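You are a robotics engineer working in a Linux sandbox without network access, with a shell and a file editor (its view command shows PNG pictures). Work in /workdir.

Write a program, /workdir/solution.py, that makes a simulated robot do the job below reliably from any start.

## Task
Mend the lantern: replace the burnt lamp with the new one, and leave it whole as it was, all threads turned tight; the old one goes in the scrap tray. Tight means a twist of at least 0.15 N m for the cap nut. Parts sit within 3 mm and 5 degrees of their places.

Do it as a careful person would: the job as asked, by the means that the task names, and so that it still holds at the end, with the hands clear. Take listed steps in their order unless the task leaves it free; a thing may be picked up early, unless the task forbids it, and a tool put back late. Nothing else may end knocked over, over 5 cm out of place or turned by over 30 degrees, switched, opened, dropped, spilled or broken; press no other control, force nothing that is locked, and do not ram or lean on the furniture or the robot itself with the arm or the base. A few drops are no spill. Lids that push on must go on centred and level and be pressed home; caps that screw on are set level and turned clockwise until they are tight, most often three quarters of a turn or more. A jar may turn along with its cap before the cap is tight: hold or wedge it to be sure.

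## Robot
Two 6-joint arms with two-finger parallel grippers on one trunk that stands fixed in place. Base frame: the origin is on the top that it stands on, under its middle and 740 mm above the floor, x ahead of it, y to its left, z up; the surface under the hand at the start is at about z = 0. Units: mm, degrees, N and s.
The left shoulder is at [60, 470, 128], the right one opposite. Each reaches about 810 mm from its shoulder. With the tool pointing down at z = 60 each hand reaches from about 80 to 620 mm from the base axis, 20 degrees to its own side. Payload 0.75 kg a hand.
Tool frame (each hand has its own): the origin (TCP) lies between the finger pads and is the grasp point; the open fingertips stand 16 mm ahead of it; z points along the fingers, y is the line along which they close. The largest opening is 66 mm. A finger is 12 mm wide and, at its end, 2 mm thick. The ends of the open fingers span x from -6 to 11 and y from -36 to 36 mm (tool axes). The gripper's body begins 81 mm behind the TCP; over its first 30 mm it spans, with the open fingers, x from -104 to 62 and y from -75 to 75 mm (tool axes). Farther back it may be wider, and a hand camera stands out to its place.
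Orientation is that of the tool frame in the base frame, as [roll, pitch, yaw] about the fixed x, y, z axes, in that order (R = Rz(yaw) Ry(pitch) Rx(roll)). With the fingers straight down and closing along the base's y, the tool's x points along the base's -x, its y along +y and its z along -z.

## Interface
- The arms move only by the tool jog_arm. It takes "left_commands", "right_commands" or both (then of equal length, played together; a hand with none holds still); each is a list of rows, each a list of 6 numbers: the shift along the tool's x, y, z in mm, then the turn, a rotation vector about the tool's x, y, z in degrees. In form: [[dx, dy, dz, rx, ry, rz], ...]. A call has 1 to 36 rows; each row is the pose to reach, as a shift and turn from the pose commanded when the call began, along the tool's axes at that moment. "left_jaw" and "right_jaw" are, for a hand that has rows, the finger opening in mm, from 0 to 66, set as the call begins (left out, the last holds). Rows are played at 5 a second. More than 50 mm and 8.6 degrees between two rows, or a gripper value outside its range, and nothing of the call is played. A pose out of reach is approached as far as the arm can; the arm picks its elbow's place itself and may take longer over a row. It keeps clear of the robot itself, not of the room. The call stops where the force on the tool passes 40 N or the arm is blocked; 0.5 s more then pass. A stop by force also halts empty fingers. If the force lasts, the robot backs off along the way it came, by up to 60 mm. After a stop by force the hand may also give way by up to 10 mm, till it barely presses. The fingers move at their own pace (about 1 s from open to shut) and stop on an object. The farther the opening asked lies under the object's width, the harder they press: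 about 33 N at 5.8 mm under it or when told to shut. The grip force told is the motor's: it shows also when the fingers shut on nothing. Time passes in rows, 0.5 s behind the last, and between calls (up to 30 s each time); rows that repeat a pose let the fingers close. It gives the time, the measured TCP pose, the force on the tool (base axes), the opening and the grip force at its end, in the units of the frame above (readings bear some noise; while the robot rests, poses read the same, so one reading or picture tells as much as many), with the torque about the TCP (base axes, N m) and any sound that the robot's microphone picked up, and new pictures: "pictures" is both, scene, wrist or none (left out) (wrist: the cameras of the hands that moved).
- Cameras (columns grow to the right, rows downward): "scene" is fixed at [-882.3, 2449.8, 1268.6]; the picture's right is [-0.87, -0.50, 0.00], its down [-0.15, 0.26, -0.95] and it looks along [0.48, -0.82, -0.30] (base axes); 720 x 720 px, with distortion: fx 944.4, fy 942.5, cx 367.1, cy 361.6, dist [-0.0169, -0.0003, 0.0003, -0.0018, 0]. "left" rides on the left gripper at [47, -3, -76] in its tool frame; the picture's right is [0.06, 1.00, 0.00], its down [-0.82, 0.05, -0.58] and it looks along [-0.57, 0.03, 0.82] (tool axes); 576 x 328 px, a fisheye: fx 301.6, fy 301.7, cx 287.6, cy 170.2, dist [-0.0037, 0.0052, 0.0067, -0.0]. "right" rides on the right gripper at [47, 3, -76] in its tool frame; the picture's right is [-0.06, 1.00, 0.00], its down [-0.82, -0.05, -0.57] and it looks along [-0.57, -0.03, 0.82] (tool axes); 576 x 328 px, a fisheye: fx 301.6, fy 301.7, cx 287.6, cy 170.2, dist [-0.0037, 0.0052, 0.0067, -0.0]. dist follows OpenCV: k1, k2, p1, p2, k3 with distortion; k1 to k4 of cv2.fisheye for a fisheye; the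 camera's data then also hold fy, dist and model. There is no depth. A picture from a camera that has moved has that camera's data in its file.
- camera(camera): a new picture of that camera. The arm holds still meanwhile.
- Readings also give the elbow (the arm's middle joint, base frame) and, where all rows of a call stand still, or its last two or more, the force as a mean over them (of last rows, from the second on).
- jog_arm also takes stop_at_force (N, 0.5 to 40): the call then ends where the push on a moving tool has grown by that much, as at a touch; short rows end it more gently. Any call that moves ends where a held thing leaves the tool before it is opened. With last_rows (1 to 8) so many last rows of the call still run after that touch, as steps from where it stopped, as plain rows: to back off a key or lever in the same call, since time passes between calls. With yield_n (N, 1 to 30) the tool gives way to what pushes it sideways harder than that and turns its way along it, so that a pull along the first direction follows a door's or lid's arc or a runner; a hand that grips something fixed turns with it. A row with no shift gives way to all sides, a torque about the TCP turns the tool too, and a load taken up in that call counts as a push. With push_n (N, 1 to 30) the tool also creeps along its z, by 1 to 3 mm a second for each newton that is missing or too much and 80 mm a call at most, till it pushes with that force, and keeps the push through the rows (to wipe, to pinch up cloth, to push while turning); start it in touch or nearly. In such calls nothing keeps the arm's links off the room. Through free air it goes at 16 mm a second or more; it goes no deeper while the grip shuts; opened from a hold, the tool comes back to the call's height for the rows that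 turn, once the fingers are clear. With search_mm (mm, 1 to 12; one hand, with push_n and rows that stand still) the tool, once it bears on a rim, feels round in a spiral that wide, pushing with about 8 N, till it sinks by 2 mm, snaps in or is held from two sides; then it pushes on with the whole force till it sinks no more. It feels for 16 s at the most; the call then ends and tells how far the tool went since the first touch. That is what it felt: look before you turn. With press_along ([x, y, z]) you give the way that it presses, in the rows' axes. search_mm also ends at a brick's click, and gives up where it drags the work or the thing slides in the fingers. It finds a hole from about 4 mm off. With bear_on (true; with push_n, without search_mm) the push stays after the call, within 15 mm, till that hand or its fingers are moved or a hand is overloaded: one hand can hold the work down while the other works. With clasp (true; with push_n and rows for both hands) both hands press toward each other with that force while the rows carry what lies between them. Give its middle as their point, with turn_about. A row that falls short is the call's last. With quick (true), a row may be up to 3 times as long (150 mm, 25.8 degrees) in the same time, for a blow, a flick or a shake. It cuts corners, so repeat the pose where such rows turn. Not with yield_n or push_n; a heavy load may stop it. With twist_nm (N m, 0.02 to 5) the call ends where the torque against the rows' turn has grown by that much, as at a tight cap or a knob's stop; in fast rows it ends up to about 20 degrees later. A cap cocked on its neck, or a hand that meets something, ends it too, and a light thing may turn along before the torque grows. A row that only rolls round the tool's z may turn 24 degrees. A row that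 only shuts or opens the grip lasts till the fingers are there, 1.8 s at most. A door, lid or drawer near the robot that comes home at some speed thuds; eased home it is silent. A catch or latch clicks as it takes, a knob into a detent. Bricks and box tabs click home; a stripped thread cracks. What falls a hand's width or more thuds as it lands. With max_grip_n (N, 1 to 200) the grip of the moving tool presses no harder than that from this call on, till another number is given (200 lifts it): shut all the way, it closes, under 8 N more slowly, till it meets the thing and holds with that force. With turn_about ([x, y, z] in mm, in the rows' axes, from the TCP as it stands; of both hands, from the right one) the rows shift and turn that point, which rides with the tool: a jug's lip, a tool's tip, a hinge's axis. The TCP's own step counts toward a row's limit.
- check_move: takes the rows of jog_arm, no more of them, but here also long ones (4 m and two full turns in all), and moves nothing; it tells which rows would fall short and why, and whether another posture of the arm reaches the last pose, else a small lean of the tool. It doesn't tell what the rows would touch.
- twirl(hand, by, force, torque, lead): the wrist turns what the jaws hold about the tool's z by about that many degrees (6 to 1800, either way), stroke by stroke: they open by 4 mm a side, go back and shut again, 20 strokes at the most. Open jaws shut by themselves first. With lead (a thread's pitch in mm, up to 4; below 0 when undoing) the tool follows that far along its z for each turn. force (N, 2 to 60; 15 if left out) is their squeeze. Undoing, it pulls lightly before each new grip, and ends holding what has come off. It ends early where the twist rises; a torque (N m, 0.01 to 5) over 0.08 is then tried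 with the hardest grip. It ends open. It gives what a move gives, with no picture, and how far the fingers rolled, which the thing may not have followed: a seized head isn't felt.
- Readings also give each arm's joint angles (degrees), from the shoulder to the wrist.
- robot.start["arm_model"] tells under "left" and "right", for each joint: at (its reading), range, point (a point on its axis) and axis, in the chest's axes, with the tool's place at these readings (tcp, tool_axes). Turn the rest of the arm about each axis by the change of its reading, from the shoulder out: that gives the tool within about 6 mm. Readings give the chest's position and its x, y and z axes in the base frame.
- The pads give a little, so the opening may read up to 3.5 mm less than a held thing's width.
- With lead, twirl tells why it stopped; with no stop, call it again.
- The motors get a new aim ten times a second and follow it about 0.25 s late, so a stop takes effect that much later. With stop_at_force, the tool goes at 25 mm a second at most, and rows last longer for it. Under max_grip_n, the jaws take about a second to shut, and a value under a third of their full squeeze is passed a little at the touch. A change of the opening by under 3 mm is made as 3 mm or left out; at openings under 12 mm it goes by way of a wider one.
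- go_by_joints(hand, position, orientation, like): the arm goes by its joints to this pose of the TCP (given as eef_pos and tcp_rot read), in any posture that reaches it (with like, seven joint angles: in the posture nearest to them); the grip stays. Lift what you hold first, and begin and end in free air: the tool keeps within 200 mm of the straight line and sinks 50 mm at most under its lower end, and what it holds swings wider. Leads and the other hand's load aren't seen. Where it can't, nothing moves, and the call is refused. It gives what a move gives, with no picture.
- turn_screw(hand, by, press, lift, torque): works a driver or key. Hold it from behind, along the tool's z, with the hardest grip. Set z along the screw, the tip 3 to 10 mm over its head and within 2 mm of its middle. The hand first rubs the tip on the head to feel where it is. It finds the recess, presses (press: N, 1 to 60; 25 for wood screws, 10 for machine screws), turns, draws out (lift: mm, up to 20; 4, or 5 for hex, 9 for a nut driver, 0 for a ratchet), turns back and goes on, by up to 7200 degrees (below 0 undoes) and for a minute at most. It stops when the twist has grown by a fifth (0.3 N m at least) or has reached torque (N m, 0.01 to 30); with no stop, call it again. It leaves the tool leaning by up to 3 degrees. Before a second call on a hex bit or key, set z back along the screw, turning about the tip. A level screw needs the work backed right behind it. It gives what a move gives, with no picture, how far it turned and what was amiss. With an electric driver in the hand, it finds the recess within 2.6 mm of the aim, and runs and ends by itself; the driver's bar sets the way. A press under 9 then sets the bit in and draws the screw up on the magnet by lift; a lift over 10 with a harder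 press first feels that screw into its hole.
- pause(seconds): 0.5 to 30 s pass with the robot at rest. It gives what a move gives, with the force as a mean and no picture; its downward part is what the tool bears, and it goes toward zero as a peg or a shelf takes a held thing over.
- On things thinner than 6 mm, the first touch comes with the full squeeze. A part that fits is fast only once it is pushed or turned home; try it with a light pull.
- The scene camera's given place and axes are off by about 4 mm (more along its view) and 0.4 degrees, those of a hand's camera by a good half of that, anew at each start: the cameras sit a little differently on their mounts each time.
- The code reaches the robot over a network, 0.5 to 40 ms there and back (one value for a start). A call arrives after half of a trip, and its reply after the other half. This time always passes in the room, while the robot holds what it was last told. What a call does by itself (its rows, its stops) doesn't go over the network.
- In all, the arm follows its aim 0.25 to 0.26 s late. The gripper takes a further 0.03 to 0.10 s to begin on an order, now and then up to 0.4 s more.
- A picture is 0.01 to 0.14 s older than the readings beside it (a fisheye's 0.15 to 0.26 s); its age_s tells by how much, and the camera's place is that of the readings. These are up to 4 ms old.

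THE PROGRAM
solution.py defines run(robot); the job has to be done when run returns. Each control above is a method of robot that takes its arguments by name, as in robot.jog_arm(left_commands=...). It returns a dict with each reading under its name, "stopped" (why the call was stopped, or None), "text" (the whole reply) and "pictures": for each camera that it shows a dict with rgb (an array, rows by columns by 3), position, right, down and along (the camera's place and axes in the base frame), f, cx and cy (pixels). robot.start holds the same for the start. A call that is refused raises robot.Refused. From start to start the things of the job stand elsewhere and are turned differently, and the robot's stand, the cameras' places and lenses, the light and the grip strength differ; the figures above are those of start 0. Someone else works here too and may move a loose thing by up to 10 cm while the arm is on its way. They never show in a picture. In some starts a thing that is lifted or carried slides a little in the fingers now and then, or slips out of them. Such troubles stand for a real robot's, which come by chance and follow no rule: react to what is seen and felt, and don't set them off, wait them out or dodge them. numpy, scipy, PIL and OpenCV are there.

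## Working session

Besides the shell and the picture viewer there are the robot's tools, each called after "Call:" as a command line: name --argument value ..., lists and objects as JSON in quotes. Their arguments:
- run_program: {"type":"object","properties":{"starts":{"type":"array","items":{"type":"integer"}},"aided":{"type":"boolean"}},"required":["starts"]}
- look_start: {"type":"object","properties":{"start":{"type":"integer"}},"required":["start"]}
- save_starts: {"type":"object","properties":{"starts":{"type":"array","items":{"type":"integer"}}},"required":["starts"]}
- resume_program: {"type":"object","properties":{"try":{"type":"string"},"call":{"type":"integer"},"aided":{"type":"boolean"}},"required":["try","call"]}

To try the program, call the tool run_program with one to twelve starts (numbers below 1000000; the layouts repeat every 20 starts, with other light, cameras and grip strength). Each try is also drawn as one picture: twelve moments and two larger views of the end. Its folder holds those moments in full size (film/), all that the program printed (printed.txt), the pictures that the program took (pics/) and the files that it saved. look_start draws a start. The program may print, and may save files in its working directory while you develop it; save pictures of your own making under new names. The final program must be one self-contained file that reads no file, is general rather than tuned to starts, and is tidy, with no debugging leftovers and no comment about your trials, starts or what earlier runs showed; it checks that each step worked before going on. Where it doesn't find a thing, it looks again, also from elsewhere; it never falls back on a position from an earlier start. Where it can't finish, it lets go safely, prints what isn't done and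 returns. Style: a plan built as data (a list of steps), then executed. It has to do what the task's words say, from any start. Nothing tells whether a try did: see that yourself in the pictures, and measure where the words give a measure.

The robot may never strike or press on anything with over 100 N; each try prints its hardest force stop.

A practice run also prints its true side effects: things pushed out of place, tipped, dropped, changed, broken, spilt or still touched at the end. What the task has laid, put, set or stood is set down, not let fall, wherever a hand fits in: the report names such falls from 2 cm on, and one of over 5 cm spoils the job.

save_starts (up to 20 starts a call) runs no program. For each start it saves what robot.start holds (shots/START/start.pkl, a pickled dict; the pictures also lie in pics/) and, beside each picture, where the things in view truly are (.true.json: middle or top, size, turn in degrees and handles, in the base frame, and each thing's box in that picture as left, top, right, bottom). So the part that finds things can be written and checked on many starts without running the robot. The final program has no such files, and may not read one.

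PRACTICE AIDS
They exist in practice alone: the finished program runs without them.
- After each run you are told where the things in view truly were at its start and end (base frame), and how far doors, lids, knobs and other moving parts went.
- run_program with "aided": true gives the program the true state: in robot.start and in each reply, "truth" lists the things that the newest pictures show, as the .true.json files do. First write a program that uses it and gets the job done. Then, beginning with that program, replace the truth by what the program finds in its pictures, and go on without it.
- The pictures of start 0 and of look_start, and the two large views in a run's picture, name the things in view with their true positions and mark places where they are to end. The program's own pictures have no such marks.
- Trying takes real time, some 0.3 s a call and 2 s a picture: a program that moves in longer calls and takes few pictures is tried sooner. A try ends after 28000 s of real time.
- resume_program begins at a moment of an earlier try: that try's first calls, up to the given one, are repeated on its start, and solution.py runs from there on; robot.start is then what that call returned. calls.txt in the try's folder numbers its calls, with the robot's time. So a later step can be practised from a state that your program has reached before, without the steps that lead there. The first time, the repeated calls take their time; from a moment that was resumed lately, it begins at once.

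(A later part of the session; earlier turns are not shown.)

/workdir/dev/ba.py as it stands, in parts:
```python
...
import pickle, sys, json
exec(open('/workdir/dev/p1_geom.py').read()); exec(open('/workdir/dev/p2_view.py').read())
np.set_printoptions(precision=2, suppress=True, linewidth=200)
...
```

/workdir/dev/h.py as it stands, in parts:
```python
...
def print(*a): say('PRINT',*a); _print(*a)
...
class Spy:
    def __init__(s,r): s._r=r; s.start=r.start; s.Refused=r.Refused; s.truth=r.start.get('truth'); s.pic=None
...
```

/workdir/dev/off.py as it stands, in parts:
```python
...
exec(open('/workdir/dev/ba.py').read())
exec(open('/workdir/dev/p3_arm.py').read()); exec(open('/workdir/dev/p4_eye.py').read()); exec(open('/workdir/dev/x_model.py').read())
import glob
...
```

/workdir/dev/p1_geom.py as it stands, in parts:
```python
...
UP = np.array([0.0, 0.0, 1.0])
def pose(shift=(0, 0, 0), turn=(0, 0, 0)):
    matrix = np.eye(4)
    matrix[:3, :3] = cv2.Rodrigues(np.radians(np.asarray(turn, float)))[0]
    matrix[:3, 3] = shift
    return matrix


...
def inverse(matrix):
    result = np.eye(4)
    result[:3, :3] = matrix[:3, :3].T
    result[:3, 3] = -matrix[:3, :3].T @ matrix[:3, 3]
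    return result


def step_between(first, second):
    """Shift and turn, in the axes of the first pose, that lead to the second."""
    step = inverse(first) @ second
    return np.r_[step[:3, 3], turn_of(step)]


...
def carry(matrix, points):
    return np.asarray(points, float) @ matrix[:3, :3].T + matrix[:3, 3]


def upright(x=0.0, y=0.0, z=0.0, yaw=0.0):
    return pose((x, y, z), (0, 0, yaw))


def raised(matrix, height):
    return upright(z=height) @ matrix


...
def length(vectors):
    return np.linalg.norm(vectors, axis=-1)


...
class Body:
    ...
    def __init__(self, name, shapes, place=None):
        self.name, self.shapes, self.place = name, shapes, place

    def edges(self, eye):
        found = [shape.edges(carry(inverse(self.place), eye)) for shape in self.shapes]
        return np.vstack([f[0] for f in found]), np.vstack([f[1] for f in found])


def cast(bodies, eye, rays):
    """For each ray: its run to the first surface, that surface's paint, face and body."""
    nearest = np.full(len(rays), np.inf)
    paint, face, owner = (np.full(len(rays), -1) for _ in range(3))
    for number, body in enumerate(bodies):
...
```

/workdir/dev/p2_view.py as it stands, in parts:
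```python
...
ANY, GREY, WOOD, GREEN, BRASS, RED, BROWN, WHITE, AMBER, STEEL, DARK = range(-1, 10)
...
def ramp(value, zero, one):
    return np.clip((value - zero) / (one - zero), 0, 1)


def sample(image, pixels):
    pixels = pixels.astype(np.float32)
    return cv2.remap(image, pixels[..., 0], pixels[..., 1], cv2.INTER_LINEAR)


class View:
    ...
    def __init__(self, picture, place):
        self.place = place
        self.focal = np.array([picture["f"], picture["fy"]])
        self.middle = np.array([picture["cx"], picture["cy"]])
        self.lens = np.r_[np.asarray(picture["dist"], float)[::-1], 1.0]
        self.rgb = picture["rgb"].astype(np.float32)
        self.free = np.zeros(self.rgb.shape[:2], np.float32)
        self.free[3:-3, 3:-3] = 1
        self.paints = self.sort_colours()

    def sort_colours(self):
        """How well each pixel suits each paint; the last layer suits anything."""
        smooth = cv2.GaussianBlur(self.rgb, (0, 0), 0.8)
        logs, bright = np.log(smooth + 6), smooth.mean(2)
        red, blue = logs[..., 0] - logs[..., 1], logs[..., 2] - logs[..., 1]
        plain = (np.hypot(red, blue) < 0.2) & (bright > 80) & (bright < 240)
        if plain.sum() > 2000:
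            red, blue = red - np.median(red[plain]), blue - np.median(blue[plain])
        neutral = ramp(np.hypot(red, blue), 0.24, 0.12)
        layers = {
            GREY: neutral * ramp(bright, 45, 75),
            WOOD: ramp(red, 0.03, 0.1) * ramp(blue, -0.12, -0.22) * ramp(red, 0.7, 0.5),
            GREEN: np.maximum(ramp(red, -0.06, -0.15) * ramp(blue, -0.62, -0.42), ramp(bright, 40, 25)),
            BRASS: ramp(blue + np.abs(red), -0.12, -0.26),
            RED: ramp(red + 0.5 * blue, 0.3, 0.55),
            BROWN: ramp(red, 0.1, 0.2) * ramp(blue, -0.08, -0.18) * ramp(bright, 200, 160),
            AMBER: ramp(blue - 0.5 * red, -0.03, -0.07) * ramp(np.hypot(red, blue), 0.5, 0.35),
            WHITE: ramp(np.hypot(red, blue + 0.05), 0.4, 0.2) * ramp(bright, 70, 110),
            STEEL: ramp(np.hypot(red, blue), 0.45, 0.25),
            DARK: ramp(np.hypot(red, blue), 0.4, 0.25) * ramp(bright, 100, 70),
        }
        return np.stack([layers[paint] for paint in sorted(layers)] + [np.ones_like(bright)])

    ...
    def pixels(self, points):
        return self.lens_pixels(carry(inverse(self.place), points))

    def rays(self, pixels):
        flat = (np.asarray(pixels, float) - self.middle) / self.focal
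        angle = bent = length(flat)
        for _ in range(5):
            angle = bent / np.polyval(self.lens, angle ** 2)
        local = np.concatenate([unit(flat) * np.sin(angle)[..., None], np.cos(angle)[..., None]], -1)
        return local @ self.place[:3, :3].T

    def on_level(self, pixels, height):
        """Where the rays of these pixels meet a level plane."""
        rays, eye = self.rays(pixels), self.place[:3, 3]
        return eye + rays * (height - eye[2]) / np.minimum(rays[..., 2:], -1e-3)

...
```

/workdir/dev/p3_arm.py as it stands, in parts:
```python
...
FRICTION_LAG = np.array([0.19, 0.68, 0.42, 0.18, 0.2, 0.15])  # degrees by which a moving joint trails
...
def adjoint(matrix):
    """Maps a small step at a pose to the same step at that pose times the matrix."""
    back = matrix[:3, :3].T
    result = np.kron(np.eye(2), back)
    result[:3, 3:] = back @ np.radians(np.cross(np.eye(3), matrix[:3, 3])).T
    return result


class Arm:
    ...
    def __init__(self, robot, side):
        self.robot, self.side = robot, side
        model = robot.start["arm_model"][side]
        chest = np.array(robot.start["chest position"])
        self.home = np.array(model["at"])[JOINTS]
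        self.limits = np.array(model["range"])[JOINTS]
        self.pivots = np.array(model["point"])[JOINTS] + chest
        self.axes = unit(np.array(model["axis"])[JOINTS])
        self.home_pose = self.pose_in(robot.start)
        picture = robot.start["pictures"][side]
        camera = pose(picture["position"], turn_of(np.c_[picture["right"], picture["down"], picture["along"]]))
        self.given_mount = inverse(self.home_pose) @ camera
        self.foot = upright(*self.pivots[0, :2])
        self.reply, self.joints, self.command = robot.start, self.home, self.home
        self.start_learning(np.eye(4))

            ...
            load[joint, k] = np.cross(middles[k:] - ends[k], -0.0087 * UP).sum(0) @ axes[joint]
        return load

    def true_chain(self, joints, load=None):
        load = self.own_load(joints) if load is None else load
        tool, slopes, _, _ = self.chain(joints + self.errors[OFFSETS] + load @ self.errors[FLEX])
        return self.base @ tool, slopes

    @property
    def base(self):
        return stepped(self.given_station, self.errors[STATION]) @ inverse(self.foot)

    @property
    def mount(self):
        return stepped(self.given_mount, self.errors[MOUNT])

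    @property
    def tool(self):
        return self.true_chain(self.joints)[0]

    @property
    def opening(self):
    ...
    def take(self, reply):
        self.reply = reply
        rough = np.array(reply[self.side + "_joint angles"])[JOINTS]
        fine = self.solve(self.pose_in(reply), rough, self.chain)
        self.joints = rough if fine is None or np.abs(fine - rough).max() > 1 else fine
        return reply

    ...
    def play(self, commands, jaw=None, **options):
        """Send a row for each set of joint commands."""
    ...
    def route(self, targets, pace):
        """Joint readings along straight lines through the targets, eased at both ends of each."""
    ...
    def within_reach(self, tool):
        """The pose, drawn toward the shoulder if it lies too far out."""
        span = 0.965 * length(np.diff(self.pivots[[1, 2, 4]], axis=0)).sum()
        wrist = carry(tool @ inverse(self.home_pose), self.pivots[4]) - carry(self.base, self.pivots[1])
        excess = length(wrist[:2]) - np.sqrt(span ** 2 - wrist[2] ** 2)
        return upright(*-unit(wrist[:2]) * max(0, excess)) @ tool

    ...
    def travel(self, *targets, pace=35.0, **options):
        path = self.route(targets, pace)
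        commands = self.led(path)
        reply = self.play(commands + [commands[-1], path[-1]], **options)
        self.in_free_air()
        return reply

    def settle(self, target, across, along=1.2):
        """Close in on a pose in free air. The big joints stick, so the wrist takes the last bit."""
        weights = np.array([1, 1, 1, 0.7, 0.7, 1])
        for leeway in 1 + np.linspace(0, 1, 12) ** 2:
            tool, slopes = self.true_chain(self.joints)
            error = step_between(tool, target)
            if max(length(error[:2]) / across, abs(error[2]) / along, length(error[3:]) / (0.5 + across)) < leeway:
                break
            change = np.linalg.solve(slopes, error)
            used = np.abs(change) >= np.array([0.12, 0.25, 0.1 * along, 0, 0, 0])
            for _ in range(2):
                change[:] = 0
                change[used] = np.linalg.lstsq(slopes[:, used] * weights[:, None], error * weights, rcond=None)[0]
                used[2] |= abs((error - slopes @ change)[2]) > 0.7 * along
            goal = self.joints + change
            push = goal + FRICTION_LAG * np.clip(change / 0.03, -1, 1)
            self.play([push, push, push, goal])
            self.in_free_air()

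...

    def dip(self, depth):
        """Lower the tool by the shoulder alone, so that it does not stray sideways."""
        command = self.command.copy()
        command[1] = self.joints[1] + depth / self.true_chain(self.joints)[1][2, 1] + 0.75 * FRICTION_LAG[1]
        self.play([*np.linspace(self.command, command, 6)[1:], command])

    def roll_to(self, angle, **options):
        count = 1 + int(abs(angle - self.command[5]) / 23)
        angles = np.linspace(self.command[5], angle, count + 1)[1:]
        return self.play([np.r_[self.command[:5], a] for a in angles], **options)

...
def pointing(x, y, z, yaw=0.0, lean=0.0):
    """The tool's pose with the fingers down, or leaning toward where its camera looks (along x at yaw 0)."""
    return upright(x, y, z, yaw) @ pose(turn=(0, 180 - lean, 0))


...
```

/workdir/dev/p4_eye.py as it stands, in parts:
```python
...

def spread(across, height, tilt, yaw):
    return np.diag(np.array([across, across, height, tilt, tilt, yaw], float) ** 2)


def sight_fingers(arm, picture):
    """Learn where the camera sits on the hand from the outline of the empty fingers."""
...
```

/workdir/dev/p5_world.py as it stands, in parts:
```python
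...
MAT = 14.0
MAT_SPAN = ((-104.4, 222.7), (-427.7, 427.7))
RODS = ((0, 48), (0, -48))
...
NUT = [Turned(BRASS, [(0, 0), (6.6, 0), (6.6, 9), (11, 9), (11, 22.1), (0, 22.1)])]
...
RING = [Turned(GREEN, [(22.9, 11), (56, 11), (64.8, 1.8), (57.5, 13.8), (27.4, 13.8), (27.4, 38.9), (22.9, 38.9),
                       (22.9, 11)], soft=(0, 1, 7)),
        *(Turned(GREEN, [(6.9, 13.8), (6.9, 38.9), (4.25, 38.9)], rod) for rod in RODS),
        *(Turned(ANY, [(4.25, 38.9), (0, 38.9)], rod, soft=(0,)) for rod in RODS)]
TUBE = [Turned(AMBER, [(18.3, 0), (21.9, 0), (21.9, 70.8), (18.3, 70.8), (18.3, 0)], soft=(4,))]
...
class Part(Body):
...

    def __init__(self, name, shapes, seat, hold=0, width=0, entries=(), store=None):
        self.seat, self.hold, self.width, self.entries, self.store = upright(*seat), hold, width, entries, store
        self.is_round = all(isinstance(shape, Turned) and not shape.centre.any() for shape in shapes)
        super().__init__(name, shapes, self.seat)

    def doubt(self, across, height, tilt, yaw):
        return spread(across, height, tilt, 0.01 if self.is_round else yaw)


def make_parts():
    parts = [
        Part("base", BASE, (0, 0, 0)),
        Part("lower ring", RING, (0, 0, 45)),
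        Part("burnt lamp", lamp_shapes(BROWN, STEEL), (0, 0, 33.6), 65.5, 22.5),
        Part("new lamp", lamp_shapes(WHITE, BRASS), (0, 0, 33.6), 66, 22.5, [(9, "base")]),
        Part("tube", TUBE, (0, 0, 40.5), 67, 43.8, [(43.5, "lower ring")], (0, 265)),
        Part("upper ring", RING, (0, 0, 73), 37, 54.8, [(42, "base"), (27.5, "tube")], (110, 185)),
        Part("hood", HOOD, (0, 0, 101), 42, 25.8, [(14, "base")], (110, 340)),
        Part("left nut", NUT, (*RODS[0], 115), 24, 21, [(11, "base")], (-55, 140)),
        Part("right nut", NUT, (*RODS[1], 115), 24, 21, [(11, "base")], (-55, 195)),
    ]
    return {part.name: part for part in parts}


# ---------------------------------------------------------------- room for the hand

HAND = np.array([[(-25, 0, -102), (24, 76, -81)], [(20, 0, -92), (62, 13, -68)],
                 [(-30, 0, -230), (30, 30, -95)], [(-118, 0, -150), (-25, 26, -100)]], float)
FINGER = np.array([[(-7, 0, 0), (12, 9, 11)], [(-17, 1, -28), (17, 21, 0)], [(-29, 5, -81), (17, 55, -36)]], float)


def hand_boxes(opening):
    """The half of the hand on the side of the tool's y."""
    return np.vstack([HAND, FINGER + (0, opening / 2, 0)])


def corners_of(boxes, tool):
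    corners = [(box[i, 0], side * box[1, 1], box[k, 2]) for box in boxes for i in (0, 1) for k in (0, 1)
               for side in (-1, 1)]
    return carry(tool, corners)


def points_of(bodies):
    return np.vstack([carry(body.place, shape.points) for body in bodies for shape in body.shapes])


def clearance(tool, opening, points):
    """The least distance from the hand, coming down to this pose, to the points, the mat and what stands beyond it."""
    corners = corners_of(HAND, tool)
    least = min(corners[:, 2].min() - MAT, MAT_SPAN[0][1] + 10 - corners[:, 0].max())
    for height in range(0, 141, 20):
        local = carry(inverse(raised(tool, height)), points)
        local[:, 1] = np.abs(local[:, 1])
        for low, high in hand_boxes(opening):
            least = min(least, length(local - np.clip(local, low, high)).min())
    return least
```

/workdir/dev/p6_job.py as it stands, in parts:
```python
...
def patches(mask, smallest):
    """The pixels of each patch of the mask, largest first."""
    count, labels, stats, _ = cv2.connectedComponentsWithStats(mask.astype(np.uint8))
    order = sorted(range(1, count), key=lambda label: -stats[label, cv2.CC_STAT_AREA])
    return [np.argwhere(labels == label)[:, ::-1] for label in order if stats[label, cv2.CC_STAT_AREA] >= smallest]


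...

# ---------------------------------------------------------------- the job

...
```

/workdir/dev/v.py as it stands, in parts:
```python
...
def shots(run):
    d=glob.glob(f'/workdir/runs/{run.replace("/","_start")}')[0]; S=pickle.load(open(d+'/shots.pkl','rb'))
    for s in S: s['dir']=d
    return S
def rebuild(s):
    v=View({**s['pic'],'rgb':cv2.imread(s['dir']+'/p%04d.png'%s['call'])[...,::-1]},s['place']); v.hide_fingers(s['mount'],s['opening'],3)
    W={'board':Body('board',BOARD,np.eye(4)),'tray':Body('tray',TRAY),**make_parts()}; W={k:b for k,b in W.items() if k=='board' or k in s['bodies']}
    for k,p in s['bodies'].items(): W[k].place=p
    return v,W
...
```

```bash
cd /workdir && for s in 0 1 2 3 4 9 10 11 12 13 14 15; do echo -n "$s: "; awk '/=== STEP/{if(n)printf "%s:%d ",st,n; st=$4; n=0} / dip /{n++} END{if(n)printf "%s:%d",st,n}' runs/025_start$s/dbg.txt; echo -n " | snap F: "; grep -A1 "heard: snap" runs/025_start$s/dbg.txt | grep -o "F \[[^]]*\]" | tr '\n' ' '; awk '/=== STEP 10/{f=1} /=== STEP 11/{f=0} f&&/ease_to/{n++} /=== STEP 9/{g=1} /heard: pop/{g=0} g&&/ease_to l/{m++} END{print "presses",n,"pulls",m+1}' runs/025_start$s/dbg.txt; done; grep -h ">>" runs/025_start*/dbg.txt | sed 's/^#[0-9]* *//; s/head pan, tilt: [^|]*|//' | cut -c1-90 | sort | uniq -c | sort -rn | head; awk '/=== STEP 15/{f=1} f' runs/025_start14/dbg.txt | sed 's/  */ /g' | cut -c1-120 | tail -32 | head -26
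```

```text
0: 10:1 11:3 | snap F: F [3.9, -5.4, 24.8] presses 6 pulls 3
1: 10:1 11:4 | snap F: F [1.9, -2.1, 12.8] presses 4 pulls 3
2: 10:1 11:1 12:2 13:1 14:1 15:1  | snap F: F [5.2, -9.2, 26.2] presses 6 pulls 2
3:  | snap F: presses 6 pulls 4
4: 10:1 11:1 12:2 13:1 14:1 15:1  | snap F: F [4.0, -7.3, 17.9] presses 5 pulls 4
9: 10:1 11:1 12:4 13:1  | snap F: F [4.5, -8.0, 22.4] presses 6 pulls 3
10:  | snap F: presses 6 pulls 3
11: 10:1 11:1 12:2 13:1 14:1 15:1  | snap F: F [3.8, -6.8, 19.6] presses 5 pulls 3
12: 10:1 11:1 12:7 13:1 14:1 15:1  | snap F: F [7.3, -10.5, 18.3] presses 5 pulls 3
13: 10:1  | snap F: F [2.2, -3.0, 18.9] presses 5 pulls 4
14: 10:1 11:2 12:2 13:1 14:1 15:2  | snap F: F [2.2, -4.3, 25.0] presses 6 pulls 3
15: 10:1 11:1  | snap F: F [1.0, -0.3, 11.9] presses 4 pulls 2
     16 >> jog_arm  stops so far: 1, the hardest at 122 N
      7 >> jog_arm  heard: pop
      5 >> jog_arm heard: snap
      5 >> jog_arm heard: pop
      5 >> jog_arm  heard: snap
      2 >> jog_arm  stopped in row 13 (left hand): the force on the tool changed by as much as was
      2 >> jog_arm  stopped in row 12 (left hand): the force on the tool changed by as much as was
      1 >> jog_arm stopped in row 15 (left hand): the force on the tool changed by as much as was 
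      1 >> jog_arm stopped in row 13 (left hand): the force on the tool changed by as much as was 
      1 >> jog_arm stopped in row 12 (left hand): the force on the tool changed by as much as was 
#703 roll_to l t 1127.3 [ -0.6 -46.9 138.5 -0.3 -0. 177.3] F [-3.4, 4.5, -0.5] Tz 0.02 w 20.7 33.0 q6 -122
#704 roll_to l t 1128.1 [ -0.6 -46.9 138.3 -0.3 -0.1 163.4] F [-3.1, 5.1, 1.1] Tz 0.05 w 20.7 32.8 q6 -136
#705 roll_to l t 1128.8 [ -0.6 -46.9 138.3 -0.2 -0.1 149.4] F [0.3, -0.1, 3.3] Tz 0.04 w 20.7 33.0 q6 -150
#706 roll_to l t 1129.5 [ -0.6 -46.8 138.2 -0.2 -0.1 135.4] F [3.1, -5.3, 8.8] Tz -0.02 w 20.7 32.9 q6 -164
#707 ease_to l t 1130.7 [ -0.6 -46.8 138.2 -0.2 -0.1 135.1] F [0.2, 1.3, -0.5] Tz -0.01 w 20.7 33.0 q6 -164
#708 grip l t 1132.0 [ -0.5 -46.9 138.3 -0.2 -0.1 135.1] F [-0.3, 2.1, -0.9] Tz 0.01 w 31.7 0.1 q6 -164
#709 roll_to l t 1135.5 [ -0.8 -46.6 137.3 -0.3 -0.1 103.8] F [-2.2, 3.4, -0.9] Tz -0.02 w 31.7 0.0 q6 165
#711 settle 2 [-0.5 0.5 -1.1 -0.3 -0. 0.1]
#712 grip l t 1139.5 [ -0.6 -46.5 137.8 -0.2 -0.2 104. ] F [-1.0, 2.7, -0.1] Tz 0.0 w 19.3 33.3 q6 165
#713 ease_to l t 1140.6 [ -0.6 -46.5 137.8 -0.2 -0.2 104. ] F [2.9, -6.2, 10.1] Tz 0.0 w 19.3 32.9 q6 165
#714 roll_to l t 1141.3 [ -0.4 -46.5 137.8 -0.4 -0.2 90.8] F [0.6, -2.1, 4.5] Tz 0.03 w 19.3 33.4 q6 152
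#715 roll_to l t 1142.0 [ -0.3 -46.5 137.8 -0.4 -0.2 76.6] F [1.3, -1.8, 5.4] Tz 0.04 w 19.3 32.9 q6 138
#716 roll_to l t 1142.8 [ -0.2 -46.6 137.7 -0.4 -0.1 62.6] F [-0.1, 0.3, 1.6] Tz 0.08 w 19.3 32.9 q6 124
#717 roll_to l t 1143.5 [ -0.1 -46.5 137.8 -0.4 -0.2 49.2] F [1.0, -1.6, 3.4] Tz 0.12 w 19.3 32.7 q6 110
#718 roll_to l t 1144.2 [ -0.1 -46.5 137.8 -0.4 -0.1 45. ] F [-1.8, 2.4, 1.4] Tz 0.09 w 19.3 32.9 q6 106
#719 roll_to l t 1145.0 [ 0. -46.6 137.7 -0.4 -0.1 31.8] F [3.0, -3.5, 5.5] Tz 0.2 w 19.3 32.9 q6 93
#720 roll_to l t 1145.7 [ 0. -46.6 137.7 -0.4 -0.2 27.7] F [0.9, -0.8, 3.2] Tz 0.2 w 19.3 33.1 q6 89
#721 roll_to l t 1146.4 [ 0. -46.7 137.7 -0.4 -0.1 23.9] F [-0.1, -0.7, 2.6] Tz 0.29 w 19.3 33.1 q6 85
#722 roll_to l t 1147.1 [ 0. -46.7 137.7 -0.4 -0.1 20.2] F [1.0, -1.1, 2.9] Tz 0.31 w 19.3 33.1 q6 81
#723 roll_to l t 1148.0 [ 0. -46.8 137.7 -0.4 -0.1 16.4] F [0.0, -0.2, 2.3] Tz 0.32 w 19.3 33.5 q6 77
#723 TWIST 0.28
#724 ease_to l t 1149.1 [ 0. -46.8 137.7 -0.4 -0.1 16.2] F [1.9, -3.6, 0.7] Tz -0.03 w 19.3 32.8 q6 77
#725 grip l t 1150.8 [ 0. -46.8 137.8 -0.4 -0.1 16.3] F [-2.7, 4.6, -2.0] Tz -0.01 w 30.4 0.1 q6 77
#726 travel l t 1152.8 [ 0.1 -45.5 167.1 -0.2 -0.9 16.3] F [0.8, -1.3, -0.7] Tz -0.01 w 30.4 0.1 q6 77
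#727 travel l t 1158.1 [ 0.2 -28.7 172.3 0.2 -0.4 -89.8] F [2.7, -4.8, -0.3] Tz 0.02 w 66.0 0.0 q6 -30
#729 look 85 l [-0. -0. -0.1 0. -0. -0. ] board 0.75
```

```bash
cd /workdir && mkdir -p dev/bak025 && cp dev/p*.py dev/h.py dev/bak025/ && python3 -c "
import pickle
L=pickle.load(open('runs/025_start2/log.pkl','rb'))
print([{k:v for k,v in r.items() if not k.startswith(('left','right','chest','text'))} for n,k,r in L if 'heard' in r['text']])" && python3 - <<'EOF'
p='/workdir/dev/p2_view.py'; s=open(p).read()
s=s.replace('''        self.paints = self.sort_colours()

    def sort_colours(self):
        """How well each pixel suits each paint; the last layer suits anything."""
        smooth''','''        self.tones = self.balance_colours()
        self.paints = self.sort_colours(*self.tones)

    def balance_colours(self):
        """Each pixel's redness and blueness, against those of the grey things, and its brightness."""
        smooth''')
s=s.replace('''        neutral = ramp(''','''        return np.array([red, blue, bright])

    @staticmethod
    def sort_colours(red, blue, bright):
        """How well each pixel suits each paint; the last layer suits anything."""
        neutral = ramp(''')
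open(p,'w').write(s)

p='/workdir/dev/p3_arm.py'; s=open(p).read()
s=s.replace('''        self.reply, self.joints, self.command = robot.start, self.home, self.home
''','''        self.reply, self.joints, self.command, self.heard = robot.start, self.home, self.home, ""
''')
s=s.replace('''        self.reply = reply
''','''        self.reply = reply
        self.heard += str(reply.get("heard", ""))
''')
s=s.replace('''    @property
    def mount(self):''','''    @property
    def shoulder(self):
        return carry(self.base, self.pivots[1])

    @property
    def mount(self):''')
s=s.replace(''' - carry(self.base, self.pivots[1])
        excess''',''' - self.shoulder
        excess''')
s=s.replace('''    def settle(self, target, across, along=1.2):
        """Close in on a pose in free air. The big joints stick, so the wrist takes the last bit."""
        weights = np.array([1, 1, 1, 0.7, 0.7, 1])
        for leeway in 1 + np.linspace(0, 1, 12) ** 2:
            tool, slopes = self.true_chain(self.joints)
            error = step_between(tool, target)
''','''    def settle(self, target, across, along=1.2, tip=(0, 0, 0)):
        """Close in on a pose in free air, as judged at the tip. The big joints stick, so the wrist takes the last bit."""
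        weights, tip = np.array([1, 1, 1, 0.7, 0.7, 1]), pose(tip)
        for leeway in 1 + np.linspace(0, 1, 12) ** 2:
            tool, slopes = self.true_chain(self.joints)
            error, slopes = step_between(tool @ tip, target @ tip), adjoint(tip) @ slopes
''')
a=s.index('    def dip(self, depth):'); b=s.index('    def roll_to(')
s=s[:a]+'''    def swung(self, joints, height):
        """The joints after the shoulder alone has raised the tool by this much."""
        tool, slopes = self.true_chain(joints)
        return joints + np.eye(6)[1] * height / (tool[2, :3] @ slopes[:3, 1])

    def dip_through(self, entry, tip):
        """Line up over this pose, then pass it by the shoulder alone, so that the tool does not stray sideways."""
        self.travel(raised(entry, 4), pace=5)
        self.settle(self.true_chain(self.swung(self.route([entry], 100.0)[-1], 2.5))[0], across=0.4, tip=tip)
        command = self.command.copy()
        command[1] = self.swung(self.joints, -8)[1] + 0.75 * FRICTION_LAG[1]
        self.play([*np.linspace(self.command, command, 6)[1:], command])
        return self.tool[2, 3] < entry[2, 3] - 2.5

'''+s[b:]
open(p,'w').write(s)

p='/workdir/dev/p4_eye.py'; s=open(p).read()
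s=s.replace('''def spread(across, height, tilt, yaw):
    return np.diag(np.array([across, across, height, tilt, tilt, yaw], float) ** 2)


''','')
s='\n\n# ---------------------------------------------------------------- fitting shapes to a picture\n\n\n'+s.lstrip('\n').rstrip('\n')+'\n'
open(p,'w').write(s)

p='/workdir/dev/p1_geom.py'; s=open(p).read()
s=s.replace('''        self.name, self.shapes, self.place = name, shapes, place

''','''        self.name, self.shapes, self.place = name, shapes, place
        self.points = np.vstack([np.zeros((0, 3)), *(shape.points for shape in shapes)])
        self.is_round = all(isinstance(shape, Turned) and not shape.centre.any() for shape in shapes)

    def doubt(self, across, height, tilt, yaw):
        """The covariance of its pose, in its own axes, for these spreads in those of the room."""
        spread = np.diag([across, across, height, tilt, tilt, yaw]) @ np.kron(np.eye(2), self.place[:3, :3])
        spread[:, 5] *= not self.is_round
        return spread.T @ spread + 1e-4 * np.eye(6)

''')
open(p,'w').write(s)

p='/workdir/dev/p5_world.py'; s=open(p).read()
a=s.index('    def __init__(self, name, shapes, seat'); b=s.index('def make_parts')
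s=s[:a]+'''    def __init__(self, name, shapes, seat, hold=0, width=0, entries=(), store=None):
        super().__init__(name, shapes, upright(*seat))
        self.seat, self.hold, self.width, self.entries, self.store = self.place, hold, width, entries, store
        self.radius, self.height = shapes[0].profile.max(0)
        self.last_seen = None  # where it was, while its place is not known

    @property
    def middle(self):
        return carry(self.place, self.height / 2 * UP)

    def lying(self, bearing):
        """Its pose when it lies on its side round the origin, with its top toward this bearing."""
        return upright(yaw=bearing) @ pose((-self.height / 2, 0, self.radius), (0, 90, 0))

    def rests(self):
        """The poses in which it can come to rest round the origin."""
        if not self.is_round:
            return [np.eye(4)]
        if self.shapes is TUBE:
            return [np.eye(4), *map(self.lying, range(45, 225, 15))]
        return [np.eye(4), pose(self.height * UP, (0, 180, 0)), *map(self.lying, range(0, 360, 15))]

    def grips(self, slanted):
        """Poses of the tool, in its frame, that hold it: straight from its top, or slanted by its waist."""
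        yaws = (-120, -90, -60, 60, 90, 120) if self.shapes is RING else range(0, 360, 45)
        if not slanted:
            return [pointing(0, 0, self.hold, yaw) @ upright(x=0 if self.shapes is NUT else -2) for yaw in yaws]
        return [pointing(0, 0, 0.72 * self.height, yaw, side * lean) @ pose((-3.4, 0, -9.5))
                for yaw in yaws for side in (-1, 1) for lean in (25, 35, 45, 55, 90, 135)]


'''+s[b:]
s=s.replace('''65.5, 22.5),''','''65.5, 22.5, store=(90, -120)),''')
s=s.replace('''66, 22.5, [(9, "base")]),''','''66, 22.5, [(9, "base")], (90, -120)),''')
s=s.replace('''[(43.5, "lower ring")]''','''[(43.5, "lower ring"), (15.5, "base")]''')
a=s.index('FINGER = '); b=s.index('def hand_boxes')
s=s[:a]+'''FINGER = np.array([[(-29, 5, -81), (17, 55, -36)],
                   *([(-1.5 - 0.36 * up, 0, 16 - up), (8.3 + 0.2 * up, 2.2 + 0.42 * up, 22 - up)] for up in range(6, 49, 6))])


'''+s[b:]
s=s.replace('''carry(body.place, shape.points) for body in bodies for shape in body.shapes''','''carry(body.place, body.points) for body in bodies''')
a=s.index('def clearance')
s=s[:a]+'''def clearance(tool, opening, points):
    """The least distance from the hand, as it comes to this pose, to the points, the mat and what stands round it."""
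    x, _, z = corners_of(HAND, tool).T
    least = min((z - MAT).min(), (MAT_SPAN[0][1] + 0.4 * z - x).min(), (x - MAT_SPAN[0][0] + 140).min())
    boxes = hand_boxes(opening)[:, :, None]
    for way in [*(raised(tool, up) for up in range(0, 141, 20)), *(tool @ upright(z=-back) for back in (20, 42))]:
        local = carry(inverse(way), points)
        local[:, 1] = np.abs(local[:, 1])
        local = local[(local[:, 1] < 120) & (local[:, 2] < 30)]
        least = length(local - np.clip(local, boxes[:, 0], boxes[:, 1])).min(initial=least)
    return least
'''
open(p,'w').write(s)

s=open('/workdir/dev/p6_job.py').read()
a=s.index('# ---------------------------------------------------------------- the job')
open('/workdir/dev/p6_search.py','w').write(s[:a].rstrip('\n')+'''


def unexplained(view, scene):
    """The pixels whose colour is not the usual one of what should be there."""
    rows, columns = np.mgrid[1:view.free.shape[0]:3, 1:view.free.shape[1]:3]
    paints = cast(scene, view.place[:3, 3], view.rays(np.c_[columns.ravel(), rows.ravel()]))[1].reshape(rows.shape)
    mask = np.zeros(view.free.shape, bool)
    for paint, leeway in ((GREY, 0.04), (WOOD, 0.13), (GREEN, 0.2), (RED, 0.3)):
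        area = cv2.resize((paints == paint).astype(np.float32), view.free.shape[::-1]) * view.free > 0.99
        if area.sum() > 300:
            red, blue, bright = view.tones[:, area]
            mask[area] = ((np.hypot(red - np.median(red), blue - np.median(blue)) > leeway)
                          | (bright > 1.1 * np.percentile(bright, 85)))
    return mask


def silhouette(pixels):
    """The convex hull of the pixels, its area and its middle."""
    hull = cv2.convexHull(pixels.astype(np.float32))
    moments = cv2.moments(hull)
    return hull, moments["m00"], np.array([moments["m10"], moments["m01"]]) / max(moments["m00"], 1e-6)


def part_guesses(view, scene, part):
    """Poses in which the part would cover a patch of its paint that nothing known explains, the best fit first."""
    mask = unexplained(view, scene) & ((view.paints[part.shapes[0].paint] > 0.3) | (view.tones[2] > 225))
    mask = cv2.medianBlur(mask.astype(np.uint8), 3)
    mask = cv2.morphologyEx(cv2.morphologyEx(mask, cv2.MORPH_CLOSE, np.ones((7, 7))), cv2.MORPH_OPEN, np.ones((7, 7)))
    eye, guesses = view.place[:3, 3], []
    for patch in patches(mask, 80)[:10]:
        hull, area, middle = silhouette(patch)
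        ray = view.rays([middle])
        behind = eye[2] + ray[0, 2] * min(cast(scene, eye, ray)[0][0], 2000)
        for level in {0.0, MAT, round(max(behind, 0), 1)}:
            for rest in part.rests():
                height = level + carry(rest, part.height / 2 * UP)[2]
                spot = aim = view.on_level(middle, height)[:2]
                for _ in range(2):
                    place = upright(*spot, level) @ rest
                    outline, size, centre = silhouette(view.pixels(carry(place, part.points)))
                    spot = spot + aim - view.on_level(centre, height)[:2]
                common = cv2.intersectConvexConvex(hull, outline)[0]
                guesses.append((common / (area + size - common), spot, level, place))
    guesses = sorted((guess for guess in guesses if guess[0] > 0.3), key=lambda guess: -guess[0])
    return [place for _, spot, level, place in guesses[:60]
            if spot[0] < MAT_SPAN[0][1] and abs(cast(scene, np.r_[spot, level + 10], -UP[None])[0][0] - 10) < 5]


def turn_to_holes(view, part, most):
    """Turn a ring or the hood about its axis, by so many degrees at most, till its holes lie on dark spots."""
    yaws = np.arange(-most, most, 1.5)
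    circle = np.array([upright(yaw=yaw)[:3, 0] for yaw in range(0, 360, 45)])
    middles = np.vstack([carry(upright(yaw=yaw), [(*rod, part.shapes[-1].profile[0, 1]) for rod in RODS]) for yaw in yaws])
    inner, outer = (view.pixels(carry(part.place, middles[:, None] + radius * circle)) for radius in (1.8, 5.6))
    contrast = np.log((sample(view.tones[2], outer).min(1) + 6) / (sample(view.tones[2], inner).mean(1) + 6))
    contrast = (contrast * sample(view.free, outer).min(1)).reshape(-1, 2).sum(1)
    if contrast.max() > 0.25:
        part.place = part.place @ upright(yaw=yaws[contrast.argmax()])
    return contrast
''')
open('/workdir/dev/p7_job.py','w').write('\n\n'+s[a:])
import os; os.remove('/workdir/dev/p6_job.py')
EOF
cat > dev/t_holes.py <<'EOF'
exec(open('/workdir/dev/v.py').read().split("if __name__")[0])
for d in sorted(glob.glob('/workdir/runs/025_start*')):
    S=shots('025/'+d.split('start')[1]); out=[]
    for i,s in enumerate(S):
        for n in ('hood','upper ring'):
            if list(s['doubts'])==[n] and s['scores'][n]>.5:
                v,W=rebuild(s); P=W[n].place; c=turn_to_holes(v,W[n],90); y=np.arange(-90,90,1.5)
                out.append('%s%s %.0f:%.1f/%.1f'%(n[0],'H' if s['held'] else '',y[c.argmax()],c[abs(y)<4].max(),c[abs(y)>6].max()))
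    print(d[-2:],' '.join(out))
EOF
python3 dev/t_holes.py | sed 's/0\././g'
```

```text
[{'stopped': None, 'time_s': 510.8, 'heard': 'pop'}, {'stopped': None, 'time_s': 588.1, 'heard': 'snap'}]Traceback (most recent call last):
  File "/workdir/dev/t_holes.py", line 7, in <module>
    v,W=rebuild(s); P=W[n].place; c=turn_to_holes(v,W[n],90); y=np.arange(-90,90,1.5)
        ~~~~~~~^^^
  File "<string>", line 12, in rebuild
  File "<string>", line 821, in make_parts
  File "<string>", line 791, in __init__
AttributeError: 'Block' object has no attribute 'profile'
```

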